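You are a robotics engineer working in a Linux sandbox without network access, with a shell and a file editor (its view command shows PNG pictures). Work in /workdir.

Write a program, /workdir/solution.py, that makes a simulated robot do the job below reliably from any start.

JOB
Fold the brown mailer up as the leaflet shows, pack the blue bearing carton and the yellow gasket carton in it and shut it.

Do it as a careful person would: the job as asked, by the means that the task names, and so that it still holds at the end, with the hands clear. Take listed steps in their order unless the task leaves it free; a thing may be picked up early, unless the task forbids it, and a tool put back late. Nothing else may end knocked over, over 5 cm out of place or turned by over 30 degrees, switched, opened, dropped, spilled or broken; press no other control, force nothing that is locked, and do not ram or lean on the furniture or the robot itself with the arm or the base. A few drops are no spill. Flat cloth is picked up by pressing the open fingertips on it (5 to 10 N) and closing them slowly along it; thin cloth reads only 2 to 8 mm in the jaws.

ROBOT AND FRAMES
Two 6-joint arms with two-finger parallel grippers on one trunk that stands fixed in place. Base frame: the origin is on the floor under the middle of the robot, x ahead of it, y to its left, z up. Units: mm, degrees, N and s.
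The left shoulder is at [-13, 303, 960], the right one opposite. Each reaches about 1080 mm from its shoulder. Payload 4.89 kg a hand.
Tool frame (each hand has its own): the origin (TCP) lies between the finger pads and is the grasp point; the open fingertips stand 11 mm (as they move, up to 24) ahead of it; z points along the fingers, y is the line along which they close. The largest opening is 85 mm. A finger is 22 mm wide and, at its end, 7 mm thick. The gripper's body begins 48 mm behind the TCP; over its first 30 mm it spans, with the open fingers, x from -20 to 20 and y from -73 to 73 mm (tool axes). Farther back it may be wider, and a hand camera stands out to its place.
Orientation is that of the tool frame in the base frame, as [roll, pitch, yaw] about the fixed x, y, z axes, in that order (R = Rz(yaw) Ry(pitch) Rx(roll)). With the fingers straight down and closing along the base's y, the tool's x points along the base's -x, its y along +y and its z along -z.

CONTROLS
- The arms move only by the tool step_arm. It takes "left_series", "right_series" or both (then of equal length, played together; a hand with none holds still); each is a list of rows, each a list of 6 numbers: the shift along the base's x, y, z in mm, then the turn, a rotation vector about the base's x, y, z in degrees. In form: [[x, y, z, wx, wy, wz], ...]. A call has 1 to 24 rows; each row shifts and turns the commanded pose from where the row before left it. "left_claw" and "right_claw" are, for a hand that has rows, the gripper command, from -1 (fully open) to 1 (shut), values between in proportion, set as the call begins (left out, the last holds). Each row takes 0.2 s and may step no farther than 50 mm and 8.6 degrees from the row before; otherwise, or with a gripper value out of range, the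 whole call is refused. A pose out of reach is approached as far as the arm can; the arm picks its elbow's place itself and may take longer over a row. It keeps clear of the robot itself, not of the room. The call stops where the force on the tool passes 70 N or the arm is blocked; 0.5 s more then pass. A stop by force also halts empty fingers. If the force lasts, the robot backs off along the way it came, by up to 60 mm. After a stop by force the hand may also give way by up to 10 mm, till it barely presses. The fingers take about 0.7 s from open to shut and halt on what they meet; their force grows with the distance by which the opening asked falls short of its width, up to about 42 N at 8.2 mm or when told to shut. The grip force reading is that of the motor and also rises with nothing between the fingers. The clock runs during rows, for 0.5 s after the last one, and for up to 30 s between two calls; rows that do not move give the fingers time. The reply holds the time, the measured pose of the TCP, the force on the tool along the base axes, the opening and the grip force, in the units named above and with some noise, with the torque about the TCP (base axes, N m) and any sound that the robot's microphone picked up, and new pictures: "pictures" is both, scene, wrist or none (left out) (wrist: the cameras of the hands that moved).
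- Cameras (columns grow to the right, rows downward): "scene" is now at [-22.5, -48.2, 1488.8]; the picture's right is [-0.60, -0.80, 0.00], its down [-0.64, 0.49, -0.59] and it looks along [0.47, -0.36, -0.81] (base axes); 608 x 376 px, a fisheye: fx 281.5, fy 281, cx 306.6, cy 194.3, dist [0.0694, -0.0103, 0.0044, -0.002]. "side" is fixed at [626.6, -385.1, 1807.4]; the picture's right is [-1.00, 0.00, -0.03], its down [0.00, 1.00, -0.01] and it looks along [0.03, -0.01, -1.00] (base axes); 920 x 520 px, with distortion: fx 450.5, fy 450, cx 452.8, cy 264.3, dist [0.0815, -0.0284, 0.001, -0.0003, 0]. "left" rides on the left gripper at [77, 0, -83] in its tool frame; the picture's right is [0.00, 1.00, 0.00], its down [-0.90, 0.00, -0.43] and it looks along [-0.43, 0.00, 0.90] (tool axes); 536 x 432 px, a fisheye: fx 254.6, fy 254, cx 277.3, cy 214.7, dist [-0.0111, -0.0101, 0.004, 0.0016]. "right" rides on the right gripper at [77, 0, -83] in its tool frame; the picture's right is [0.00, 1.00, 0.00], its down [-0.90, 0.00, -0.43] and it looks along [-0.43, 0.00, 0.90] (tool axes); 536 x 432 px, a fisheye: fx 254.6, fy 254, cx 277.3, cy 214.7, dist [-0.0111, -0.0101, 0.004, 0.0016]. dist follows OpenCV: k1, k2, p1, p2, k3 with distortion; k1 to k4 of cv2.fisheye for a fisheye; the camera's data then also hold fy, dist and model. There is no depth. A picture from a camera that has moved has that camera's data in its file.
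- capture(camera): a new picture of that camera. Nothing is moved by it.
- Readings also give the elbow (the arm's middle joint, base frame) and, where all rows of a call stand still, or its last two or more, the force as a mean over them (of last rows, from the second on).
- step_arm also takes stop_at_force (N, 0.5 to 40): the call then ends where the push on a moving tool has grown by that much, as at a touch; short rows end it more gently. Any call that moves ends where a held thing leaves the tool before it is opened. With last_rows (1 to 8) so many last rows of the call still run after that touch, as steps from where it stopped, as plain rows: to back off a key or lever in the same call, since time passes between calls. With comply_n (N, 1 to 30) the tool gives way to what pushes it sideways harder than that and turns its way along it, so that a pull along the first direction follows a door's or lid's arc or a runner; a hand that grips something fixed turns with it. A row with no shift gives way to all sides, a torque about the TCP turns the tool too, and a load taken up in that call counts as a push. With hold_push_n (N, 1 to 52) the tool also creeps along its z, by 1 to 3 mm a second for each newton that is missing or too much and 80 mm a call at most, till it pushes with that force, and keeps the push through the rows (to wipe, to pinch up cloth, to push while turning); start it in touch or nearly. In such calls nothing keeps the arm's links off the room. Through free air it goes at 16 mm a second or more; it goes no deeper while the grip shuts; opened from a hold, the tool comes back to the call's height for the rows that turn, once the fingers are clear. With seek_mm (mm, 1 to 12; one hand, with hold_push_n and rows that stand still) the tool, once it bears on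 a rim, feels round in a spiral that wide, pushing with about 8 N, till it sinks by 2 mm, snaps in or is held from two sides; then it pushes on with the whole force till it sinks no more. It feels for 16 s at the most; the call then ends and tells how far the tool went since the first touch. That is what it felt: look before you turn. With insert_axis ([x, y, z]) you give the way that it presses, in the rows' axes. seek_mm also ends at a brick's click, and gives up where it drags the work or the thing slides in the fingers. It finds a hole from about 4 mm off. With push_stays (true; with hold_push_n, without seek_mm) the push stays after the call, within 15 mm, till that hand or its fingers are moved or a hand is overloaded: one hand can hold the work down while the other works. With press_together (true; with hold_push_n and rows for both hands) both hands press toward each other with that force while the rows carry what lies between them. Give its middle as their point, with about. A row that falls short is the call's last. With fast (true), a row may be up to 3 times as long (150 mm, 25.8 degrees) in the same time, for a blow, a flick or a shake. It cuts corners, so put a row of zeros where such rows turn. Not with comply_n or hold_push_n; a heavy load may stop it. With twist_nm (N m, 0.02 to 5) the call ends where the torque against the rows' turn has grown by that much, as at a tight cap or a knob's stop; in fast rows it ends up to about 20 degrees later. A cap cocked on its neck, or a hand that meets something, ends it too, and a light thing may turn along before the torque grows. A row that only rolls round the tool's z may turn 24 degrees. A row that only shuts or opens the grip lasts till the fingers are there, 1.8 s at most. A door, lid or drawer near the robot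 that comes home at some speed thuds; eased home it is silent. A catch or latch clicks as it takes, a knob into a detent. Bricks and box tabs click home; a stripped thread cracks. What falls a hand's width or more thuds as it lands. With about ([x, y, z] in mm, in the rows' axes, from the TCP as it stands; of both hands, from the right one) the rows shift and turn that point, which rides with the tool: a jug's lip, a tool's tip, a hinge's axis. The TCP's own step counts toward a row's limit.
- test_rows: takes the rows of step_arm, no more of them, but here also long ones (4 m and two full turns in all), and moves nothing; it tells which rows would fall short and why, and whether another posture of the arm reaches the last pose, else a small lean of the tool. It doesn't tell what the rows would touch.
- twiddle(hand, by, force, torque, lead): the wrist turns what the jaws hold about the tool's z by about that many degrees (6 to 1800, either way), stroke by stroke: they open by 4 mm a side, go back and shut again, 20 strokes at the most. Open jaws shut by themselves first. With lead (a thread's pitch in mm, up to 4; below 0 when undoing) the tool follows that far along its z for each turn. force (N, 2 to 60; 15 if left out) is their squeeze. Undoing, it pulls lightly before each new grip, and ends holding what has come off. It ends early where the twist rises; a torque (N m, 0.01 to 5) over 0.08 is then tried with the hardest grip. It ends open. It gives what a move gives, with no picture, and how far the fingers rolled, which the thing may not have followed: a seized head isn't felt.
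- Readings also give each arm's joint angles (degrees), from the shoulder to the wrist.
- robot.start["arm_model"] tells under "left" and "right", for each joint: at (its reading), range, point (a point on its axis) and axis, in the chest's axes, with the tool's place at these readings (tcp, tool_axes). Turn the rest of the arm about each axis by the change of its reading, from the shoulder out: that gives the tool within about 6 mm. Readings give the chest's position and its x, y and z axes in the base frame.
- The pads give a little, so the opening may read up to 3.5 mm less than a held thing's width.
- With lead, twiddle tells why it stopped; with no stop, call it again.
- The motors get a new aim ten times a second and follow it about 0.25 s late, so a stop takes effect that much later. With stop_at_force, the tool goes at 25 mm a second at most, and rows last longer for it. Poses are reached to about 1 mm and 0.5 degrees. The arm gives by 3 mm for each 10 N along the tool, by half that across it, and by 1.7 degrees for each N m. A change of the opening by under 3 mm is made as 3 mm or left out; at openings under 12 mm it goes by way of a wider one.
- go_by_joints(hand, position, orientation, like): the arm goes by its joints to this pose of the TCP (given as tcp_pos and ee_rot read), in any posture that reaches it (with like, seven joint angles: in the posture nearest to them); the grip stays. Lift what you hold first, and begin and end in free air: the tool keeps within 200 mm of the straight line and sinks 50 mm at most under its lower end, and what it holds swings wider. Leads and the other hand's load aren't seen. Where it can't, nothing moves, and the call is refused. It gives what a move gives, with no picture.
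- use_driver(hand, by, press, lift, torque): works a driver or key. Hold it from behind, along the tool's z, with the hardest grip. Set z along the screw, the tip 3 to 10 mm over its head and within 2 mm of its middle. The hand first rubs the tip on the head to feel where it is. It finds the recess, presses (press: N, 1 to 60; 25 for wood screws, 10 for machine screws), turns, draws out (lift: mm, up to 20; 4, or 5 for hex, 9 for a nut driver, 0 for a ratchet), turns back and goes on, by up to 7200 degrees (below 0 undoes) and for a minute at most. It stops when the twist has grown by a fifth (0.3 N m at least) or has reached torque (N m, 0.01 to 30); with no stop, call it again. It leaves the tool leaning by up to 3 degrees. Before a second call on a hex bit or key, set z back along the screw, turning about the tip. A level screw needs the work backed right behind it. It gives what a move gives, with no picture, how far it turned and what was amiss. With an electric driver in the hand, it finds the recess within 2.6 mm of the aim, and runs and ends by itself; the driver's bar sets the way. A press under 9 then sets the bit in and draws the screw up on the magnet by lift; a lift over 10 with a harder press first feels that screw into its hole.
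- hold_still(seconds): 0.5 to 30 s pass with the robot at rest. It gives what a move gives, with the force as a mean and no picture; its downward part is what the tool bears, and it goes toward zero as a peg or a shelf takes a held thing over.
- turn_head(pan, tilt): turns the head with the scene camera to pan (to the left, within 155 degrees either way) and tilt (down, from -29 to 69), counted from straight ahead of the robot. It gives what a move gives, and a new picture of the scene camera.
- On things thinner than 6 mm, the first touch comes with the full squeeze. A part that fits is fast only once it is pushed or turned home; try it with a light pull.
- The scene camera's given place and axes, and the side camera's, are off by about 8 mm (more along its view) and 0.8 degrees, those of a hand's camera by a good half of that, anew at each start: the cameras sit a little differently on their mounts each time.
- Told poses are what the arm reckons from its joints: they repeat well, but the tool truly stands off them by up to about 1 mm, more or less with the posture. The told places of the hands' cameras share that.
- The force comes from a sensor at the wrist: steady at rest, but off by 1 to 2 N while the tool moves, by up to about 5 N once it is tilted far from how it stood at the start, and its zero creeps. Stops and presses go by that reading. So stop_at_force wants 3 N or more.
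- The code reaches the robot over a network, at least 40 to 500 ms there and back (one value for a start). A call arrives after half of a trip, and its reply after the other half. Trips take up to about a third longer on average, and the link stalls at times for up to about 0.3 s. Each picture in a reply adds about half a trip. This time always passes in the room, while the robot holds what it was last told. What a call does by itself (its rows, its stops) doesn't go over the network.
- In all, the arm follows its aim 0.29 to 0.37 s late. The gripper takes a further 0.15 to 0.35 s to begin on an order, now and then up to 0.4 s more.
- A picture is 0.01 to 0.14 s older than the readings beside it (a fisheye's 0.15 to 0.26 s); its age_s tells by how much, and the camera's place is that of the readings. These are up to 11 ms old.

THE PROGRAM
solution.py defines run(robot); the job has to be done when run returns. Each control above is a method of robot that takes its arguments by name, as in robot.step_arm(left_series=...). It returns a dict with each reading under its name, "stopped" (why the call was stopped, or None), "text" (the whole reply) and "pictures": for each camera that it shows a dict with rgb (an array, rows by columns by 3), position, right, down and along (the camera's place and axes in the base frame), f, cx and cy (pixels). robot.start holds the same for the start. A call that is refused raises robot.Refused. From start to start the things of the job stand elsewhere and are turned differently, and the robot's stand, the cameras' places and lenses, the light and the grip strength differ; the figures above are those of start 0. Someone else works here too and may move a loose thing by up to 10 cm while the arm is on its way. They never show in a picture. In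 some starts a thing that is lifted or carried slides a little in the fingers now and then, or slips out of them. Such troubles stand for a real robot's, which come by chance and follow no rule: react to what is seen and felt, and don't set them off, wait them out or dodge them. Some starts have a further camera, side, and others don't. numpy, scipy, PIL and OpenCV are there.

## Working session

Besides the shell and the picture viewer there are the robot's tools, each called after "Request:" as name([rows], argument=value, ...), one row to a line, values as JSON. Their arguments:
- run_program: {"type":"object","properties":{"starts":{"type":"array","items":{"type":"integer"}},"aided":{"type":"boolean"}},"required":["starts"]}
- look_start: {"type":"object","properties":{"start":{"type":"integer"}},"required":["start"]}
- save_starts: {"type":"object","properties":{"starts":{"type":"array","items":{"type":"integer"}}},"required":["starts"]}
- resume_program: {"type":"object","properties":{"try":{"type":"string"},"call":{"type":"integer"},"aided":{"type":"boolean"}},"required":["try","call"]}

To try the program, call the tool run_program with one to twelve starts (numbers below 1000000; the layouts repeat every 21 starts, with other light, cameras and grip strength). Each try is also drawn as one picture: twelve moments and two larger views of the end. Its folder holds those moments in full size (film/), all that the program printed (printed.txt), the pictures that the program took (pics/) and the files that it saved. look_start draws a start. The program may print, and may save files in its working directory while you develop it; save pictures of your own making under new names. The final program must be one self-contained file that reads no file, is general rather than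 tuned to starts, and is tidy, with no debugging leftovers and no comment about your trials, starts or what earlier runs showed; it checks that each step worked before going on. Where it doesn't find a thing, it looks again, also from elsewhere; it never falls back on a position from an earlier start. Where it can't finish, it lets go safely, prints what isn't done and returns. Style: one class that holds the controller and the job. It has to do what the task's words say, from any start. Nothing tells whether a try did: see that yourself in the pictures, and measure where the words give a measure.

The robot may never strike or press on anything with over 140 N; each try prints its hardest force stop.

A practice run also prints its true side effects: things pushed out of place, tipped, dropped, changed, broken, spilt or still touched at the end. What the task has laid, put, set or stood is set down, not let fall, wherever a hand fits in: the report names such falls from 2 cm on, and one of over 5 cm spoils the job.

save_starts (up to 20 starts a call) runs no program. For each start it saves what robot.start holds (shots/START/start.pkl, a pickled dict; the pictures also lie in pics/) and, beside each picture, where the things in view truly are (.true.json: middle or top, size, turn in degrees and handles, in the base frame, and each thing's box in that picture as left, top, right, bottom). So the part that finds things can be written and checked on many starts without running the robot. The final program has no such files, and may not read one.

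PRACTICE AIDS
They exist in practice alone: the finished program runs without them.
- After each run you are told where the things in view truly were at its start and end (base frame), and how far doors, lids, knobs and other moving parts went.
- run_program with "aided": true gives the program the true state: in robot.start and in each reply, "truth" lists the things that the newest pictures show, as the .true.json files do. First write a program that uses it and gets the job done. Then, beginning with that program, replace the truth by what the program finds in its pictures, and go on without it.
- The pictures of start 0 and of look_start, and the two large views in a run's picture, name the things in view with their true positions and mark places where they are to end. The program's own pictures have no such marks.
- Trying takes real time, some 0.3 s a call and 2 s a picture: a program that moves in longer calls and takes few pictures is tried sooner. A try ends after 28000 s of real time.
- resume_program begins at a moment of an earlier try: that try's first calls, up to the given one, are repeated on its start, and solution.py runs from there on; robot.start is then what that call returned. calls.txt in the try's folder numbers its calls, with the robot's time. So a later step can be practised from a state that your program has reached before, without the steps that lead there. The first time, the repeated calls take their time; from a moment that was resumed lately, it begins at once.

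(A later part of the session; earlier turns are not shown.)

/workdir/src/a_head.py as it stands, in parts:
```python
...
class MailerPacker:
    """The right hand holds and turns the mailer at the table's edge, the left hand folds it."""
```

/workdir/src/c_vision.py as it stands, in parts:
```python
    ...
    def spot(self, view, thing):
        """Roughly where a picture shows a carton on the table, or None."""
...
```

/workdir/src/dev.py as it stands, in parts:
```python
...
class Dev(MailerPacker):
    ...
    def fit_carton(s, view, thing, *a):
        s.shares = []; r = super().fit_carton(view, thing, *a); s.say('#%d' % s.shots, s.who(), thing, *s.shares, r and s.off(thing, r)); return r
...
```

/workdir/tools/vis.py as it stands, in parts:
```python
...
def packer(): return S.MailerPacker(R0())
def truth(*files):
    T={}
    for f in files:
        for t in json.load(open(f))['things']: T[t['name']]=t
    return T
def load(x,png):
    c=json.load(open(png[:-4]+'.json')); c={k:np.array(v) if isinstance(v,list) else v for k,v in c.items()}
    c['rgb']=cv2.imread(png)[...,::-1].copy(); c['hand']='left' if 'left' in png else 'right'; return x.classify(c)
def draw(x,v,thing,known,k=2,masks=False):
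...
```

Request:
run_program(starts=[0,1,10,14], aided=true)

```text
start 0: the program ran to its end; ended at 186 s after 98 calls; force stops 0; side effects: none; picture: runs/047_start0/film.png
truly, at the start (base frame, mm): brown mailer middle [771.0, -325.0, 741.0], turned -114.0 degrees; blue bearing carton middle [706.0, -68.0, 749.0], turned -15.0 degrees; brown mailer inside top [774.0, -327.0, 743.0], turned -114.0 degrees; yellow gasket carton middle [729.0, -735.0, 750.0], turned -49.0 degrees; brown mailer left front ear middle [738.0, -185.0, 741.0], turned to -0.0 degrees (shut 90.0, open 0.0); brown mailer right front ear middle [645.0, -396.0, 741.0], turned to -0.0 degrees (shut 90.0, open 0.0); brown mailer right inner wall middle [692.0, -503.0, 741.0], turned to 0.0 degrees (shut 90.0, open 0.0); brown mailer right wall top middle [706.0, -472.0, 741.0], turned to 0.0 degrees (shut 90.0, open 0.0); brown mailer front wall middle [690.0, -290.0, 741.0], turned to 0.0 degrees (shut 90.0, open 0.0); brown mailer right outer wall middle [720.0, -440.0, 741.0], turned to -0.0 degrees (shut 90.0, open 0.0); brown mailer left wall top middle [835.0, -179.0, 741.0], turned to 0.0 degrees (shut 90.0, open 0.0); brown mailer left inner wall middle [849.0, -148.0, 741.0], turned to 0.0 degrees (shut 90.0, open 0.0); brown mailer left outer wall middle [821.0, -211.0, 741.0], turned to -0.0 degrees (shut 90.0, open 0.0)
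truly, at the end (base frame, mm): brown mailer middle [669.0, -158.0, 742.0], turned 54.0 degrees; blue bearing carton middle [859.0, 140.0, 749.0], turned -22.0 degrees; brown mailer inside top [666.0, -156.0, 743.0], turned 54.0 degrees; yellow gasket carton middle [729.0, -735.0, 750.0], turned -49.0 degrees; brown mailer left front ear middle [664.0, -297.0, 763.0], turned to 0.0 degrees (shut 90.0, open 0.0); brown mailer front wall middle [732.0, -204.0, 764.0], turned to 46.0 degrees (shut 90.0, open 0.0); brown mailer left outer wall middle [596.0, -260.0, 742.0], turned to 0.1 degrees (shut 90.0, open 0.0); brown mailer left wall top middle [575.0, -288.0, 742.0], turned to 0.3 degrees (shut 90.0, open 0.0); brown mailer left inner wall middle [555.0, -316.0, 742.0], turned to 0.1 degrees (shut 90.0, open 0.0); brown mailer right front ear middle [799.0, -110.0, 763.0], turned to 0.0 degrees (shut 90.0, open 0.0); brown mailer left back ear middle [531.0, -201.0, 742.0], turned to 0.7 degrees (shut 90.0, open 0.0); brown mailer back wall middle [597.0, -107.0, 742.0], turned to 0.0 degrees (shut 90.0, open 0.0); brown mailer right outer wall middle [742.0, -57.0, 742.0], turned to 0.0 degrees (shut 90.0, open 0.0); brown mailer right wall top middle [762.0, -29.0, 742.0], turned to 0.0 degrees (shut 90.0, open 0.0); brown mailer right back ear middle [666.0, -14.0, 742.0], turned to 0.0 degrees (shut 90.0, open 0.0); brown mailer right inner wall middle [782.0, -1.0, 742.0], turned to 0.0 degrees (shut 90.0, open 0.0)
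truly, parts that move: brown mailer left front ear turns from 90 (shut) to 0 (open) degrees: -0 at the start, -0 to -0 on the way, 0 at the end; brown mailer right front ear turns from 90 (shut) to 0 (open) degrees: -0 at the start, -0 to -0 on the way, 0 at the end; brown mailer right inner wall turns from 90 (shut) to 0 (open) degrees: 0 at the start, 0 to 0 on the way, 0 at the end; brown mailer right wall top turns from 90 (shut) to 0 (open) degrees: 0 at the start, 0 to 0 on the way, 0 at the end; brown mailer front wall turns from 90 (shut) to 0 (open) degrees: 0 at the start, 0 to 99.3 on the way, 46 at the end; brown mailer right outer wall turns from 90 (shut) to 0 (open) degrees: -0 at the start, -0 to -0 on the way, 0 at the end; brown mailer left wall top turns from 90 (shut) to 0 (open) degrees: 0 at the start, 0 to 0.3 on the way, 0.3 at the end; brown mailer left inner wall turns from 90 (shut) to 0 (open) degrees: 0 at the start, 0 to 0.1 on the way, 0.1 at the end
 10 survey top 735.1 edge 600 [-996.  188.] (771 -325 -114) err 4.8 -11.4 0.3 {'blue': array([714.6, -86.7]), 'yellow': array([ 727., -739.])}
 21 touched 740.5
 27 #3 find_carton blue 0.93 (706 -68 -15) err 1.6 -4.8 -1.1
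 30 #4 pick blue 0.50 None
 33 #5 find_carton blue 0.89 (706 -68 -15) err 1.8 -4.5 -1.6
 36 #6 pick blue 0.49 None
 40 #7 find_carton blue 0.77 (706 -68 -15) err 2.8 -4.8 -1.2
 43 #8 pick blue 0.55 (706 -68 -15) err 0.9 -2.4 3.3
 85 #9 lay_out r 0.95 (691 -191 -111) err 3.1 -11.5 0.1 moved 25.6 -22.2 2.8
 90 #10 find_carton blue 0.74 (859 140 -22) err 4.8 -4.5 0.9
111 #11 lay_out r 0.89 (673 -146 -93) err 4.4 -11.3 0.2 moved 9.5 -7.0 -2.8
141 calibrated 0.99 [ 0.9 -1.1 -6.5  0.1  0.5 -0.1  7.6 -1.9 -5.6  0.   0.4  0.2] edge 593.0 (673 -146 -93) err 0.9 -0.4 0.1
160 #18 lay_out r 1.00 (666 -159 -89) err 0.9 0.1 -0.0 moved 9.6 2.2 1.0
185 front 669 -158 742 y54 T0 fw=46 |L 1 -0 0 85.2 |R 2 2 -2 30.0

start 1: the program ran to its end; ended at 186 s after 93 calls; force stops 0; side effects: none; picture: runs/047_start1/film.png
truly, at the start (base frame, mm): brown mailer middle [882.0, -307.0, 741.0], turned 58.0 degrees; blue bearing carton middle [838.0, 38.0, 749.0], turned 49.0 degrees; brown mailer inside top [878.0, -305.0, 743.0], turned 58.0 degrees; yellow gasket carton middle [952.0, -576.0, 750.0], turned 9.0 degrees; brown mailer tuck flap middle [664.0, -169.0, 741.0], turned to -0.0 degrees (shut 90.0, open 0.0); brown mailer left lid wing middle [678.0, -302.0, 741.0], turned to 0.0 degrees (shut 90.0, open 0.0); brown mailer right lid wing middle [790.0, -124.0, 741.0], turned to 0.0 degrees (shut 90.0, open 0.0); brown mailer lid middle [734.0, -214.0, 741.0], turned to -0.0 degrees (shut 90.0, open 0.0); brown mailer left back ear middle [747.0, -358.0, 741.0], turned to 0.0 degrees (shut 90.0, open 0.0); brown mailer right back ear middle [870.0, -163.0, 741.0], turned to 0.0 degrees (shut 90.0, open 0.0); brown mailer left inner wall middle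 [778.0, -471.0, 741.0], turned to 0.0 degrees (shut 90.0, open 0.0); brown mailer back wall middle [807.0, -260.0, 741.0], turned to -0.0 degrees (shut 90.0, open 0.0); brown mailer left wall top middle [796.0, -442.0, 741.0], turned to 0.0 degrees (shut 90.0, open 0.0); brown mailer left outer wall middle [815.0, -412.0, 741.0], turned to -0.0 degrees (shut 90.0, open 0.0)
truly, at the end (base frame, mm): brown mailer middle [721.0, -121.0, 742.0], turned 54.0 degrees; blue bearing carton middle [911.0, 177.0, 749.0], turned 74.0 degrees; brown mailer inside top [717.0, -119.0, 743.0], turned 54.0 degrees; yellow gasket carton middle [952.0, -576.0, 750.0], turned 9.0 degrees; brown mailer left front ear middle [716.0, -259.0, 763.0], turned to 0.0 degrees (shut 90.0, open 0.0); brown mailer front wall middle [784.0, -167.0, 764.0], turned to 46.0 degrees (shut 90.0, open 0.0); brown mailer left outer wall middle [647.0, -222.0, 742.0], turned to 0.2 degrees (shut 90.0, open 0.0); brown mailer left wall top middle [626.0, -250.0, 742.0], turned to 0.3 degrees (shut 90.0, open 0.0); brown mailer left inner wall middle [606.0, -278.0, 742.0], turned to 0.1 degrees (shut 90.0, open 0.0); brown mailer right front ear middle [851.0, -74.0, 763.0], turned to 0.0 degrees (shut 90.0, open 0.0); brown mailer left back ear middle [583.0, -163.0, 742.0], turned to 0.8 degrees (shut 90.0, open 0.0); brown mailer back wall middle [649.0, -69.0, 742.0], turned to -0.0 degrees (shut 90.0, open 0.0); brown mailer right outer wall middle [794.0, -20.0, 742.0], turned to 0.0 degrees (shut 90.0, open 0.0); brown mailer right wall top middle [815.0, 8.0, 742.0], turned to 0.2 degrees (shut 90.0, open 0.0); brown mailer right back ear middle [718.0, 23.0, 742.0], turned to 0.1 degrees (shut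 90.0, open 0.0); brown mailer right inner wall middle [835.0, 36.0, 742.0], turned to 0.0 degrees (shut 90.0, open 0.0)
truly, parts that move: brown mailer tuck flap turns from 90 (shut) to 0 (open) degrees: -0 at the start, -0 to -0 on the way, 0 at the end; brown mailer left lid wing turns from 90 (shut) to 0 (open) degrees: 0 at the start, 0 to 0.7 on the way, 0.7 at the end; brown mailer right lid wing turns from 90 (shut) to 0 (open) degrees: 0 at the start, 0 to 0 on the way, 0 at the end; brown mailer lid turns from 90 (shut) to 0 (open) degrees: -0 at the start, -0 to -0 on the way, -0 at the end; brown mailer left back ear turns from 90 (shut) to 0 (open) degrees: 0 at the start, 0 to 1.3 on the way, 0.8 at the end; brown mailer right back ear turns from 90 (shut) to 0 (open) degrees: 0 at the start, 0 to 0.1 on the way, 0.1 at the end; brown mailer left inner wall turns from 90 (shut) to 0 (open) degrees: 0 at the start, 0 to 0.1 on the way, 0.1 at the end; brown mailer back wall turns from 90 (shut) to 0 (open) degrees: -0 at the start, -0 to 0.8 on the way, -0 at the end
 10 survey top 746.5 edge 648 [-920.  248.] (882 -307 58) err -2.0 -1.4 -0.0 {'blue': array([837.4,  29.3]), 'yellow': array([ 952.1, -574.3])}
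 24 touched 740.5
 30 #3 find_carton blue 0.80 (838 38 49) err -1.0 -0.9 0.3
 33 #4 pick blue 0.68 (838 38 49) err 1.5 -2.0 0.3
 70   OFF drag r [-3.9  2.2 -4.3] 1.7 [ 0.6 -0.2  0.1]
 74 #5 lay_out r 1.00 (822 -208 54) err 3.5 1.1 0.4 moved 25.3 -15.1 -3.6
 97 #6 lay_out r 0.05 0.99 (708 -134 -63) err 3.3 2.1 -0.2 moved -5.1 -18.7 26.8
113 #7 lay_out r 1.00 (715 -195 -63) err 3.9 1.9 -0.1 moved 5.1 7.3 0.1
131 #8 lay_out r 1.00 (721 -120 -88) err 3.0 2.2 0.1 moved 5.4 -4.8 2.1
161 calibrated 1.00 [ 2.6 -1.8  8.1 -0.1 -0.2  0.2 -2.1 -0.1 -3.6  0.3  0.1 -0.1] edge 643.5 (721 -120 -88) err -0.2 0.4 0.2
186 front 721 -121 742 y54 T0 fw=46 |L -0 1 -0 85.1 |R 1 -1 1 30.1

start 10: the program ran to its end; ended at 214 s after 101 calls; force stops 0; side effects: none; picture: runs/047_start10/film.png
truly, at the start (base frame, mm): brown mailer middle [819.0, -237.0, 741.0], turned 103.0 degrees; blue bearing carton middle [683.0, -85.0, 749.0], turned -41.0 degrees; brown mailer inside top [815.0, -238.0, 743.0], turned 103.0 degrees; yellow gasket carton middle [807.0, -676.0, 750.0], turned 127.0 degrees; brown mailer left lid wing middle [672.0, -378.0, 741.0], turned to 0.0 degrees (shut 90.0, open 0.0); brown mailer right lid wing middle [626.0, -172.0, 741.0], turned to 0.0 degrees (shut 90.0, open 0.0); brown mailer right back ear middle [709.0, -144.0, 741.0], turned to 0.0 degrees (shut 90.0, open 0.0); brown mailer right inner wall middle [777.0, -47.0, 741.0], turned to 0.0 degrees (shut 90.0, open 0.0); brown mailer tuck flap middle [568.0, -293.0, 741.0], turned to -0.0 degrees (shut 90.0, open 0.0); brown mailer right wall top middle [784.0, -81.0, 741.0], turned to 0.0 degrees (shut 90.0, open 0.0); brown mailer left back ear middle [760.0, -368.0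, 741.0], turned to 0.0 degrees (shut 90.0, open 0.0); brown mailer right outer wall middle [792.0, -115.0, 741.0], turned to -0.0 degrees (shut 90.0, open 0.0); brown mailer lid middle [649.0, -275.0, 741.0], turned to -0.0 degrees (shut 90.0, open 0.0); brown mailer back wall middle [733.0, -256.0, 741.0], turned to -0.0 degrees (shut 90.0, open 0.0); brown mailer left inner wall middle [862.0, -426.0, 741.0], turned to 0.0 degrees (shut 90.0, open 0.0); brown mailer left wall top middle [854.0, -393.0, 741.0], turned to 0.0 degrees (shut 90.0, open 0.0)
truly, at the end (base frame, mm): brown mailer middle [672.0, -120.0, 742.0], turned 54.0 degrees; blue bearing carton middle [841.0, 184.0, 749.0], turned -17.0 degrees; brown mailer inside top [669.0, -117.0, 743.0], turned 54.0 degrees; yellow gasket carton middle [807.0, -676.0, 750.0], turned 127.0 degrees; brown mailer left front ear middle [667.0, -258.0, 763.0], turned to 0.0 degrees (shut 90.0, open 0.0); brown mailer front wall middle [735.0, -166.0, 764.0], turned to 46.3 degrees (shut 90.0, open 0.0); brown mailer left outer wall middle [598.0, -221.0, 742.0], turned to 0.1 degrees (shut 90.0, open 0.0); brown mailer left wall top middle [578.0, -249.0, 742.0], turned to 0.3 degrees (shut 90.0, open 0.0); brown mailer left inner wall middle [557.0, -277.0, 742.0], turned to 0.1 degrees (shut 90.0, open 0.0); brown mailer right front ear middle [802.0, -73.0, 763.0], turned to 0.0 degrees (shut 90.0, open 0.0); brown mailer left back ear middle [534.0, -162.0, 742.0], turned to 0.6 degrees (shut 90.0, open 0.0); brown mailer back wall middle [601.0, -68.0, 742.0], turned to -0.0 degrees (shut 90.0, open 0.0); brown mailer right outer wall middle [746.0, -19.0, 742.0], turned to 0.0 degrees (shut 90.0, open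 0.0); brown mailer right wall top middle [766.0, 9.0, 742.0], turned to 0.1 degrees (shut 90.0, open 0.0); brown mailer right back ear middle [670.0, 24.0, 742.0], turned to 0.1 degrees (shut 90.0, open 0.0); brown mailer right inner wall middle [786.0, 37.0, 742.0], turned to -0.0 degrees (shut 90.0, open 0.0)
truly, parts that move: brown mailer left lid wing turns from 90 (shut) to 0 (open) degrees: 0 at the start, 0 to 0.5 on the way, 0.5 at the end; brown mailer right lid wing turns from 90 (shut) to 0 (open) degrees: 0 at the start, 0 to 0 on the way, 0 at the end; brown mailer right back ear turns from 90 (shut) to 0 (open) degrees: 0 at the start, 0 to 0.1 on the way, 0.1 at the end; brown mailer right inner wall turns from 90 (shut) to 0 (open) degrees: 0 at the start, 0 to 0 on the way, -0 at the end; brown mailer tuck flap turns from 90 (shut) to 0 (open) degrees: -0 at the start, -0 to -0 on the way, -0 at the end; brown mailer right wall top turns from 90 (shut) to 0 (open) degrees: 0 at the start, 0 to 0.3 on the way, 0.1 at the end; brown mailer left back ear turns from 90 (shut) to 0 (open) degrees: 0 at the start, 0 to 0.7 on the way, 0.6 at the end; brown mailer right outer wall turns from 90 (shut) to 0 (open) degrees: -0 at the start, -0 to -0 on the way, 0 at the end
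 11 survey top 743.4 edge 592 [-924.  256.] (819 -237 103) err -5.6 3.2 -0.3 {'yellow': array([ 804.3, -670.3]), 'blue': array([680.8, -82.7])}
 23 touched 740.6
 29 #3 find_carton blue 1.00 (683 -85 -41) err 1.0 7.0 -0.2
 32 #4 pick blue 0.61 (683 -85 -41) err 4.3 5.6 -0.5
 77 #5 lay_out r 1.00 (777 -159 104) err -1.9 3.2 -0.3 moved 16.3 -3.0 1.0
103 #6 lay_out r 0.04 1.00 (645 -70 -133) err -1.9 3.2 0.0 moved -17.4 46.4 -43.0
120 #7 lay_out r 1.00 (669 -128 -135) err -2.1 2.7 0.2 moved -10.0 15.6 -1.8
131   OFF drag r [-3.7 -0.7 -5.2] 1.7 [-0.2 -0.1 -0.7]
137 #8 lay_out r 1.00 (669 -114 -100) err -1.3 3.5 -0.3 moved 4.1 2.7 -10.3
155 #9 lay_out r 1.00 (664 -123 -91) err -1.5 3.6 -0.0 moved 7.5 0.9 -1.0
187 calibrated 0.99 [-4.1  1.1  9.3 -0.2 -0.2 -0.  -1.4  0.  -0.2 -0.3 -0.3 -0.1] edge 593.5 (664 -123 -91) err 1.2 0.5 -0.1
213 front 672 -120 742 y54 T0 fw=46 |L -0 -0 -0 85.2 |R -1 -2 3 30.0

start 14: the program ran to its end; ended at 321 s after 157 calls; force stops 0; side effects: none; picture: runs/047_start14/film.png
truly, at the start (base frame, mm): brown mailer middle [850.0, -243.0, 741.0], turned 47.0 degrees; blue bearing carton middle [813.0, 21.0, 749.0], turned -4.0 degrees; brown mailer inside top [848.0, -241.0, 743.0], turned 47.0 degrees; yellow gasket carton middle [999.0, -427.0, 750.0], turned 124.0 degrees; brown mailer left inner wall middle [718.0, -385.0, 741.0], turned to 0.0 degrees (shut 90.0, open 0.0); brown mailer left wall top middle [741.0, -360.0, 741.0], turned to 0.0 degrees (shut 90.0, open 0.0); brown mailer left outer wall middle [765.0, -335.0, 741.0], turned to -0.0 degrees (shut 90.0, open 0.0); brown mailer tuck flap middle [663.0, -68.0, 741.0], turned to -0.0 degrees (shut 90.0, open 0.0); brown mailer left back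 ear middle [709.0, -268.0, 741.0], turned to 0.0 degrees (shut 90.0, open 0.0); brown mailer left front ear middle [835.0, -387.0, 741.0], turned to -0.0 degrees (shut 90.0, open 0.0); brown mailer left lid wing middle [651.0, -201.0, 741.0], turned to 0.0 degrees (shut 90.0, open 0.0); brown mailer lid middle [723.0, -124.0, 741.0], turned to -0.0 degrees (shut 90.0, open 0.0); brown mailer right lid wing middle [795.0, -47.0, 741.0], turned to 0.0 degrees (shut 90.0, open 0.0)
truly, at the end (base frame, mm): brown mailer middle [771.0, -120.0, 742.0], turned 54.0 degrees; blue bearing carton middle [875.0, 216.0, 749.0], turned -14.0 degrees; brown mailer inside top [768.0, -118.0, 743.0], turned 54.0 degrees; yellow gasket carton middle [999.0, -427.0, 750.0], turned 124.0 degrees; brown mailer left front ear middle [767.0, -259.0, 763.0], turned to 0.0 degrees (shut 90.0, open 0.0); brown mailer front wall middle [835.0, -166.0, 764.0], turned to 46.2 degrees (shut 90.0, open 0.0); brown mailer left outer wall middle [698.0, -222.0, 742.0], turned to 0.1 degrees (shut 90.0, open 0.0); brown mailer left wall top middle [678.0, -250.0, 742.0], turned to 0.1 degrees (shut 90.0, open 0.0); brown mailer left inner wall middle [658.0, -278.0, 742.0], turned to -0.0 degrees (shut 90.0, open 0.0); brown mailer right front ear middle [901.0, -72.0, 763.0], turned to 0.1 degrees (shut 90.0, open 0.0); brown mailer left back ear middle [634.0, -163.0, 742.0], turned to 0.7 degrees (shut 90.0, open 0.0); brown mailer back wall middle [700.0, -69.0, 742.0], turned to -0.1 degrees (shut 90.0, open 0.0); brown mailer right outer wall middle [844.0, -19.0, 742.0], turned to 0.0 degrees (shut 90.0, open 0.0); brown mailer right wall top middle [865.0, 9.0, 742.0], turned to 0.2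 degrees (shut 90.0, open 0.0); brown mailer right back ear middle [768.0, 24.0, 742.0], turned to 0.1 degrees (shut 90.0, open 0.0); brown mailer right inner wall middle [885.0, 37.0, 742.0], turned to 0.0 degrees (shut 90.0, open 0.0)
truly, parts that move: brown mailer left inner wall turns from 90 (shut) to 0 (open) degrees: 0 at the start, 0 to 0 on the way, -0 at the end; brown mailer left wall top turns from 90 (shut) to 0 (open) degrees: 0 at the start, 0 to 0.2 on the way, 0.1 at the end; brown mailer left outer wall turns from 90 (shut) to 0 (open) degrees: -0 at the start, -0 to 0.2 on the way, 0.1 at the end; brown mailer tuck flap turns from 90 (shut) to 0 (open) degrees: -0 at the start, -0 to -0 on the way, -0 at the end; brown mailer left back ear turns from 90 (shut) to 0 (open) degrees: 0 at the start, 0 to 0.8 on the way, 0.7 at the end; brown mailer left front ear turns from 90 (shut) to 0 (open) degrees: -0 at the start, -0 to -0 on the way, 0 at the end; brown mailer left lid wing turns from 90 (shut) to 0 (open) degrees: 0 at the start, 0 to 0.5 on the way, 0.5 at the end; brown mailer lid turns from 90 (shut) to 0 (open) degrees: -0 at the start, -0 to -0 on the way, 0 at the end
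 10 survey top 736.8 edge 696 [-880.  300.] (850 -243 47) err 1.7 -3.8 0.0 {'blue': array([822.3,  11. ]), 'yellow': array([ 999. , -431.1])}
 22 touched 740.5
 27 #3 find_carton blue 0.97 (813 21 -4) err -3.6 1.7 -0.2
 31 #4 pick blue 0.52 None
 35 #5 find_carton blue 0.99 (813 21 -4) err -3.3 0.5 -0.4
 38 #6 pick blue 0.55 None
 42 #7 find_carton blue 0.86 (813 21 -4) err -3.5 1.7 -0.1
 46 #8 pick blue 0.57 (813 21 -4) err -2.3 -0.0 -0.4
 82   OFF drag r [-4.3  1.5 -5.3] 1.6 [ 0.1  0.1 -0.5]
 86 #9 lay_out r 0.61 0.60 (813 -209 46) err 0.0 -1.7 0.1 moved 14.3 -9.8 -0.9
109 #10 lay_out r 0.06 0.65 (745 -152 -51) err -0.1 -3.5 -0.6 moved -25.4 -41.0 38.4
126 #11 lay_out r 0.58 0.57 (730 -196 -51) err 0.5 -3.8 -0.4 moved 8.0 8.9 0.1
146 #12 lay_out r 0.59 0.58 (760 -121 -81) err 0.6 -2.6 -0.7 moved -10.3 -8.6 8.3
165 #13 lay_out r 0.59 0.58 (761 -121 -82) err -0.0 -3.2 -0.1 moved -10.8 -0.4 7.9
184 #14 lay_out r 0.59 0.58 (761 -121 -83) err 0.4 -3.2 -0.1 moved -10.8 -1.0 6.9
203 #15 lay_out r 0.60 0.58 (762 -121 -83) err -0.2 -3.3 -0.4 moved -10.7 -1.7 6.6
222 #16 lay_out r 0.62 0.56 (762 -121 -83) err -0.2 -2.2 -0.6 moved -10.8 -0.8 6.4
241 #17 lay_out r 0.57 0.58 (762 -121 -83) err 0.1 -3.2 -0.6 moved -10.0 -0.8 6.4
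260 #18 lay_out r 0.55 0.56 (769 -119 -89) err 0.3 -3.8 -0.3 moved -3.3 -0.3 0.7
294 calibrated 0.98 [ 1.2 -1.6  4.4 -0.6  0.2  0.1  4.2  2.2 -6.4  0.1  0.1 -0.3] edge 693.0 (769 -119 -89) err 0.2 1.7 -0.0
320 front 771 -120 742 y54 T0 fw=46 |L -0 0 0 85.1 |R -0 -1 -0 30.0
```

```bash
cd /workdir; ls runs/047_start0/pics | head -20 | tr '\n' ' '; cat > tmp/v4.py <<'E'
from vis import *
ims=[]
for r,n in(('047_start0',4),('047_start14',4)):
    fs=sorted(glob.glob(f'runs/{r}/pics/*.png')); fs=[f for f in fs if not f.split('/')[-1].startswith('000')]
    x=packer(); [load(x,f) for f in fs[:2]]; v=load(x,fs[n-1]); T=truth(fs[n-1][:-4]+'.true.json') if 0 else None
    x.top=740.5; x.edge=590; x.ends=(-900,300); p=x.spot(v,'blue')
    S.MailerPacker.fit0=S.MailerPacker.fit
    k=x.fit_carton(v,'blue',p,740.5,dict(x=5,y=5,yaw=8,z=6)); print(fs[n-1],k and {a:round(k[a],1) for a in('x','y','z','yaw')})
    ims+=[draw(x,v,'blue',k,3)[400:900,550:1100],draw(x,v,'blue',None,3,True)[400:900,550:1100]]
cv2.imwrite('tmp/m.png',np.vstack([np.hstack(ims[:2]),np.hstack(ims[2:])]))
E
PYTHONPATH=tools:$PYTHONPATH python3 tmp/v4.py
```

```text
000_left.json 000_left.png 000_right.json 000_right.png 000_scene.json 000_scene.png 000_side.json 000_side.png 006_left.json 006_left.png 009_right.json 009_right.png 020_left.json 020_left.png 022_left.json 022_left.png 026_left.json 026_left.png 028_left.json 028_left.png runs/047_start0/pics/022_left.png {'x': np.float64(709.3), 'y': np.float64(-71.2), 'z': np.float64(734.8), 'yaw': np.float64(75.1)}
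runs/047_start14/pics/022_left.png {'x': np.float64(808.8), 'y': np.float64(20.2), 'z': np.float64(744.8), 'yaw': np.float64(85.7)}
```

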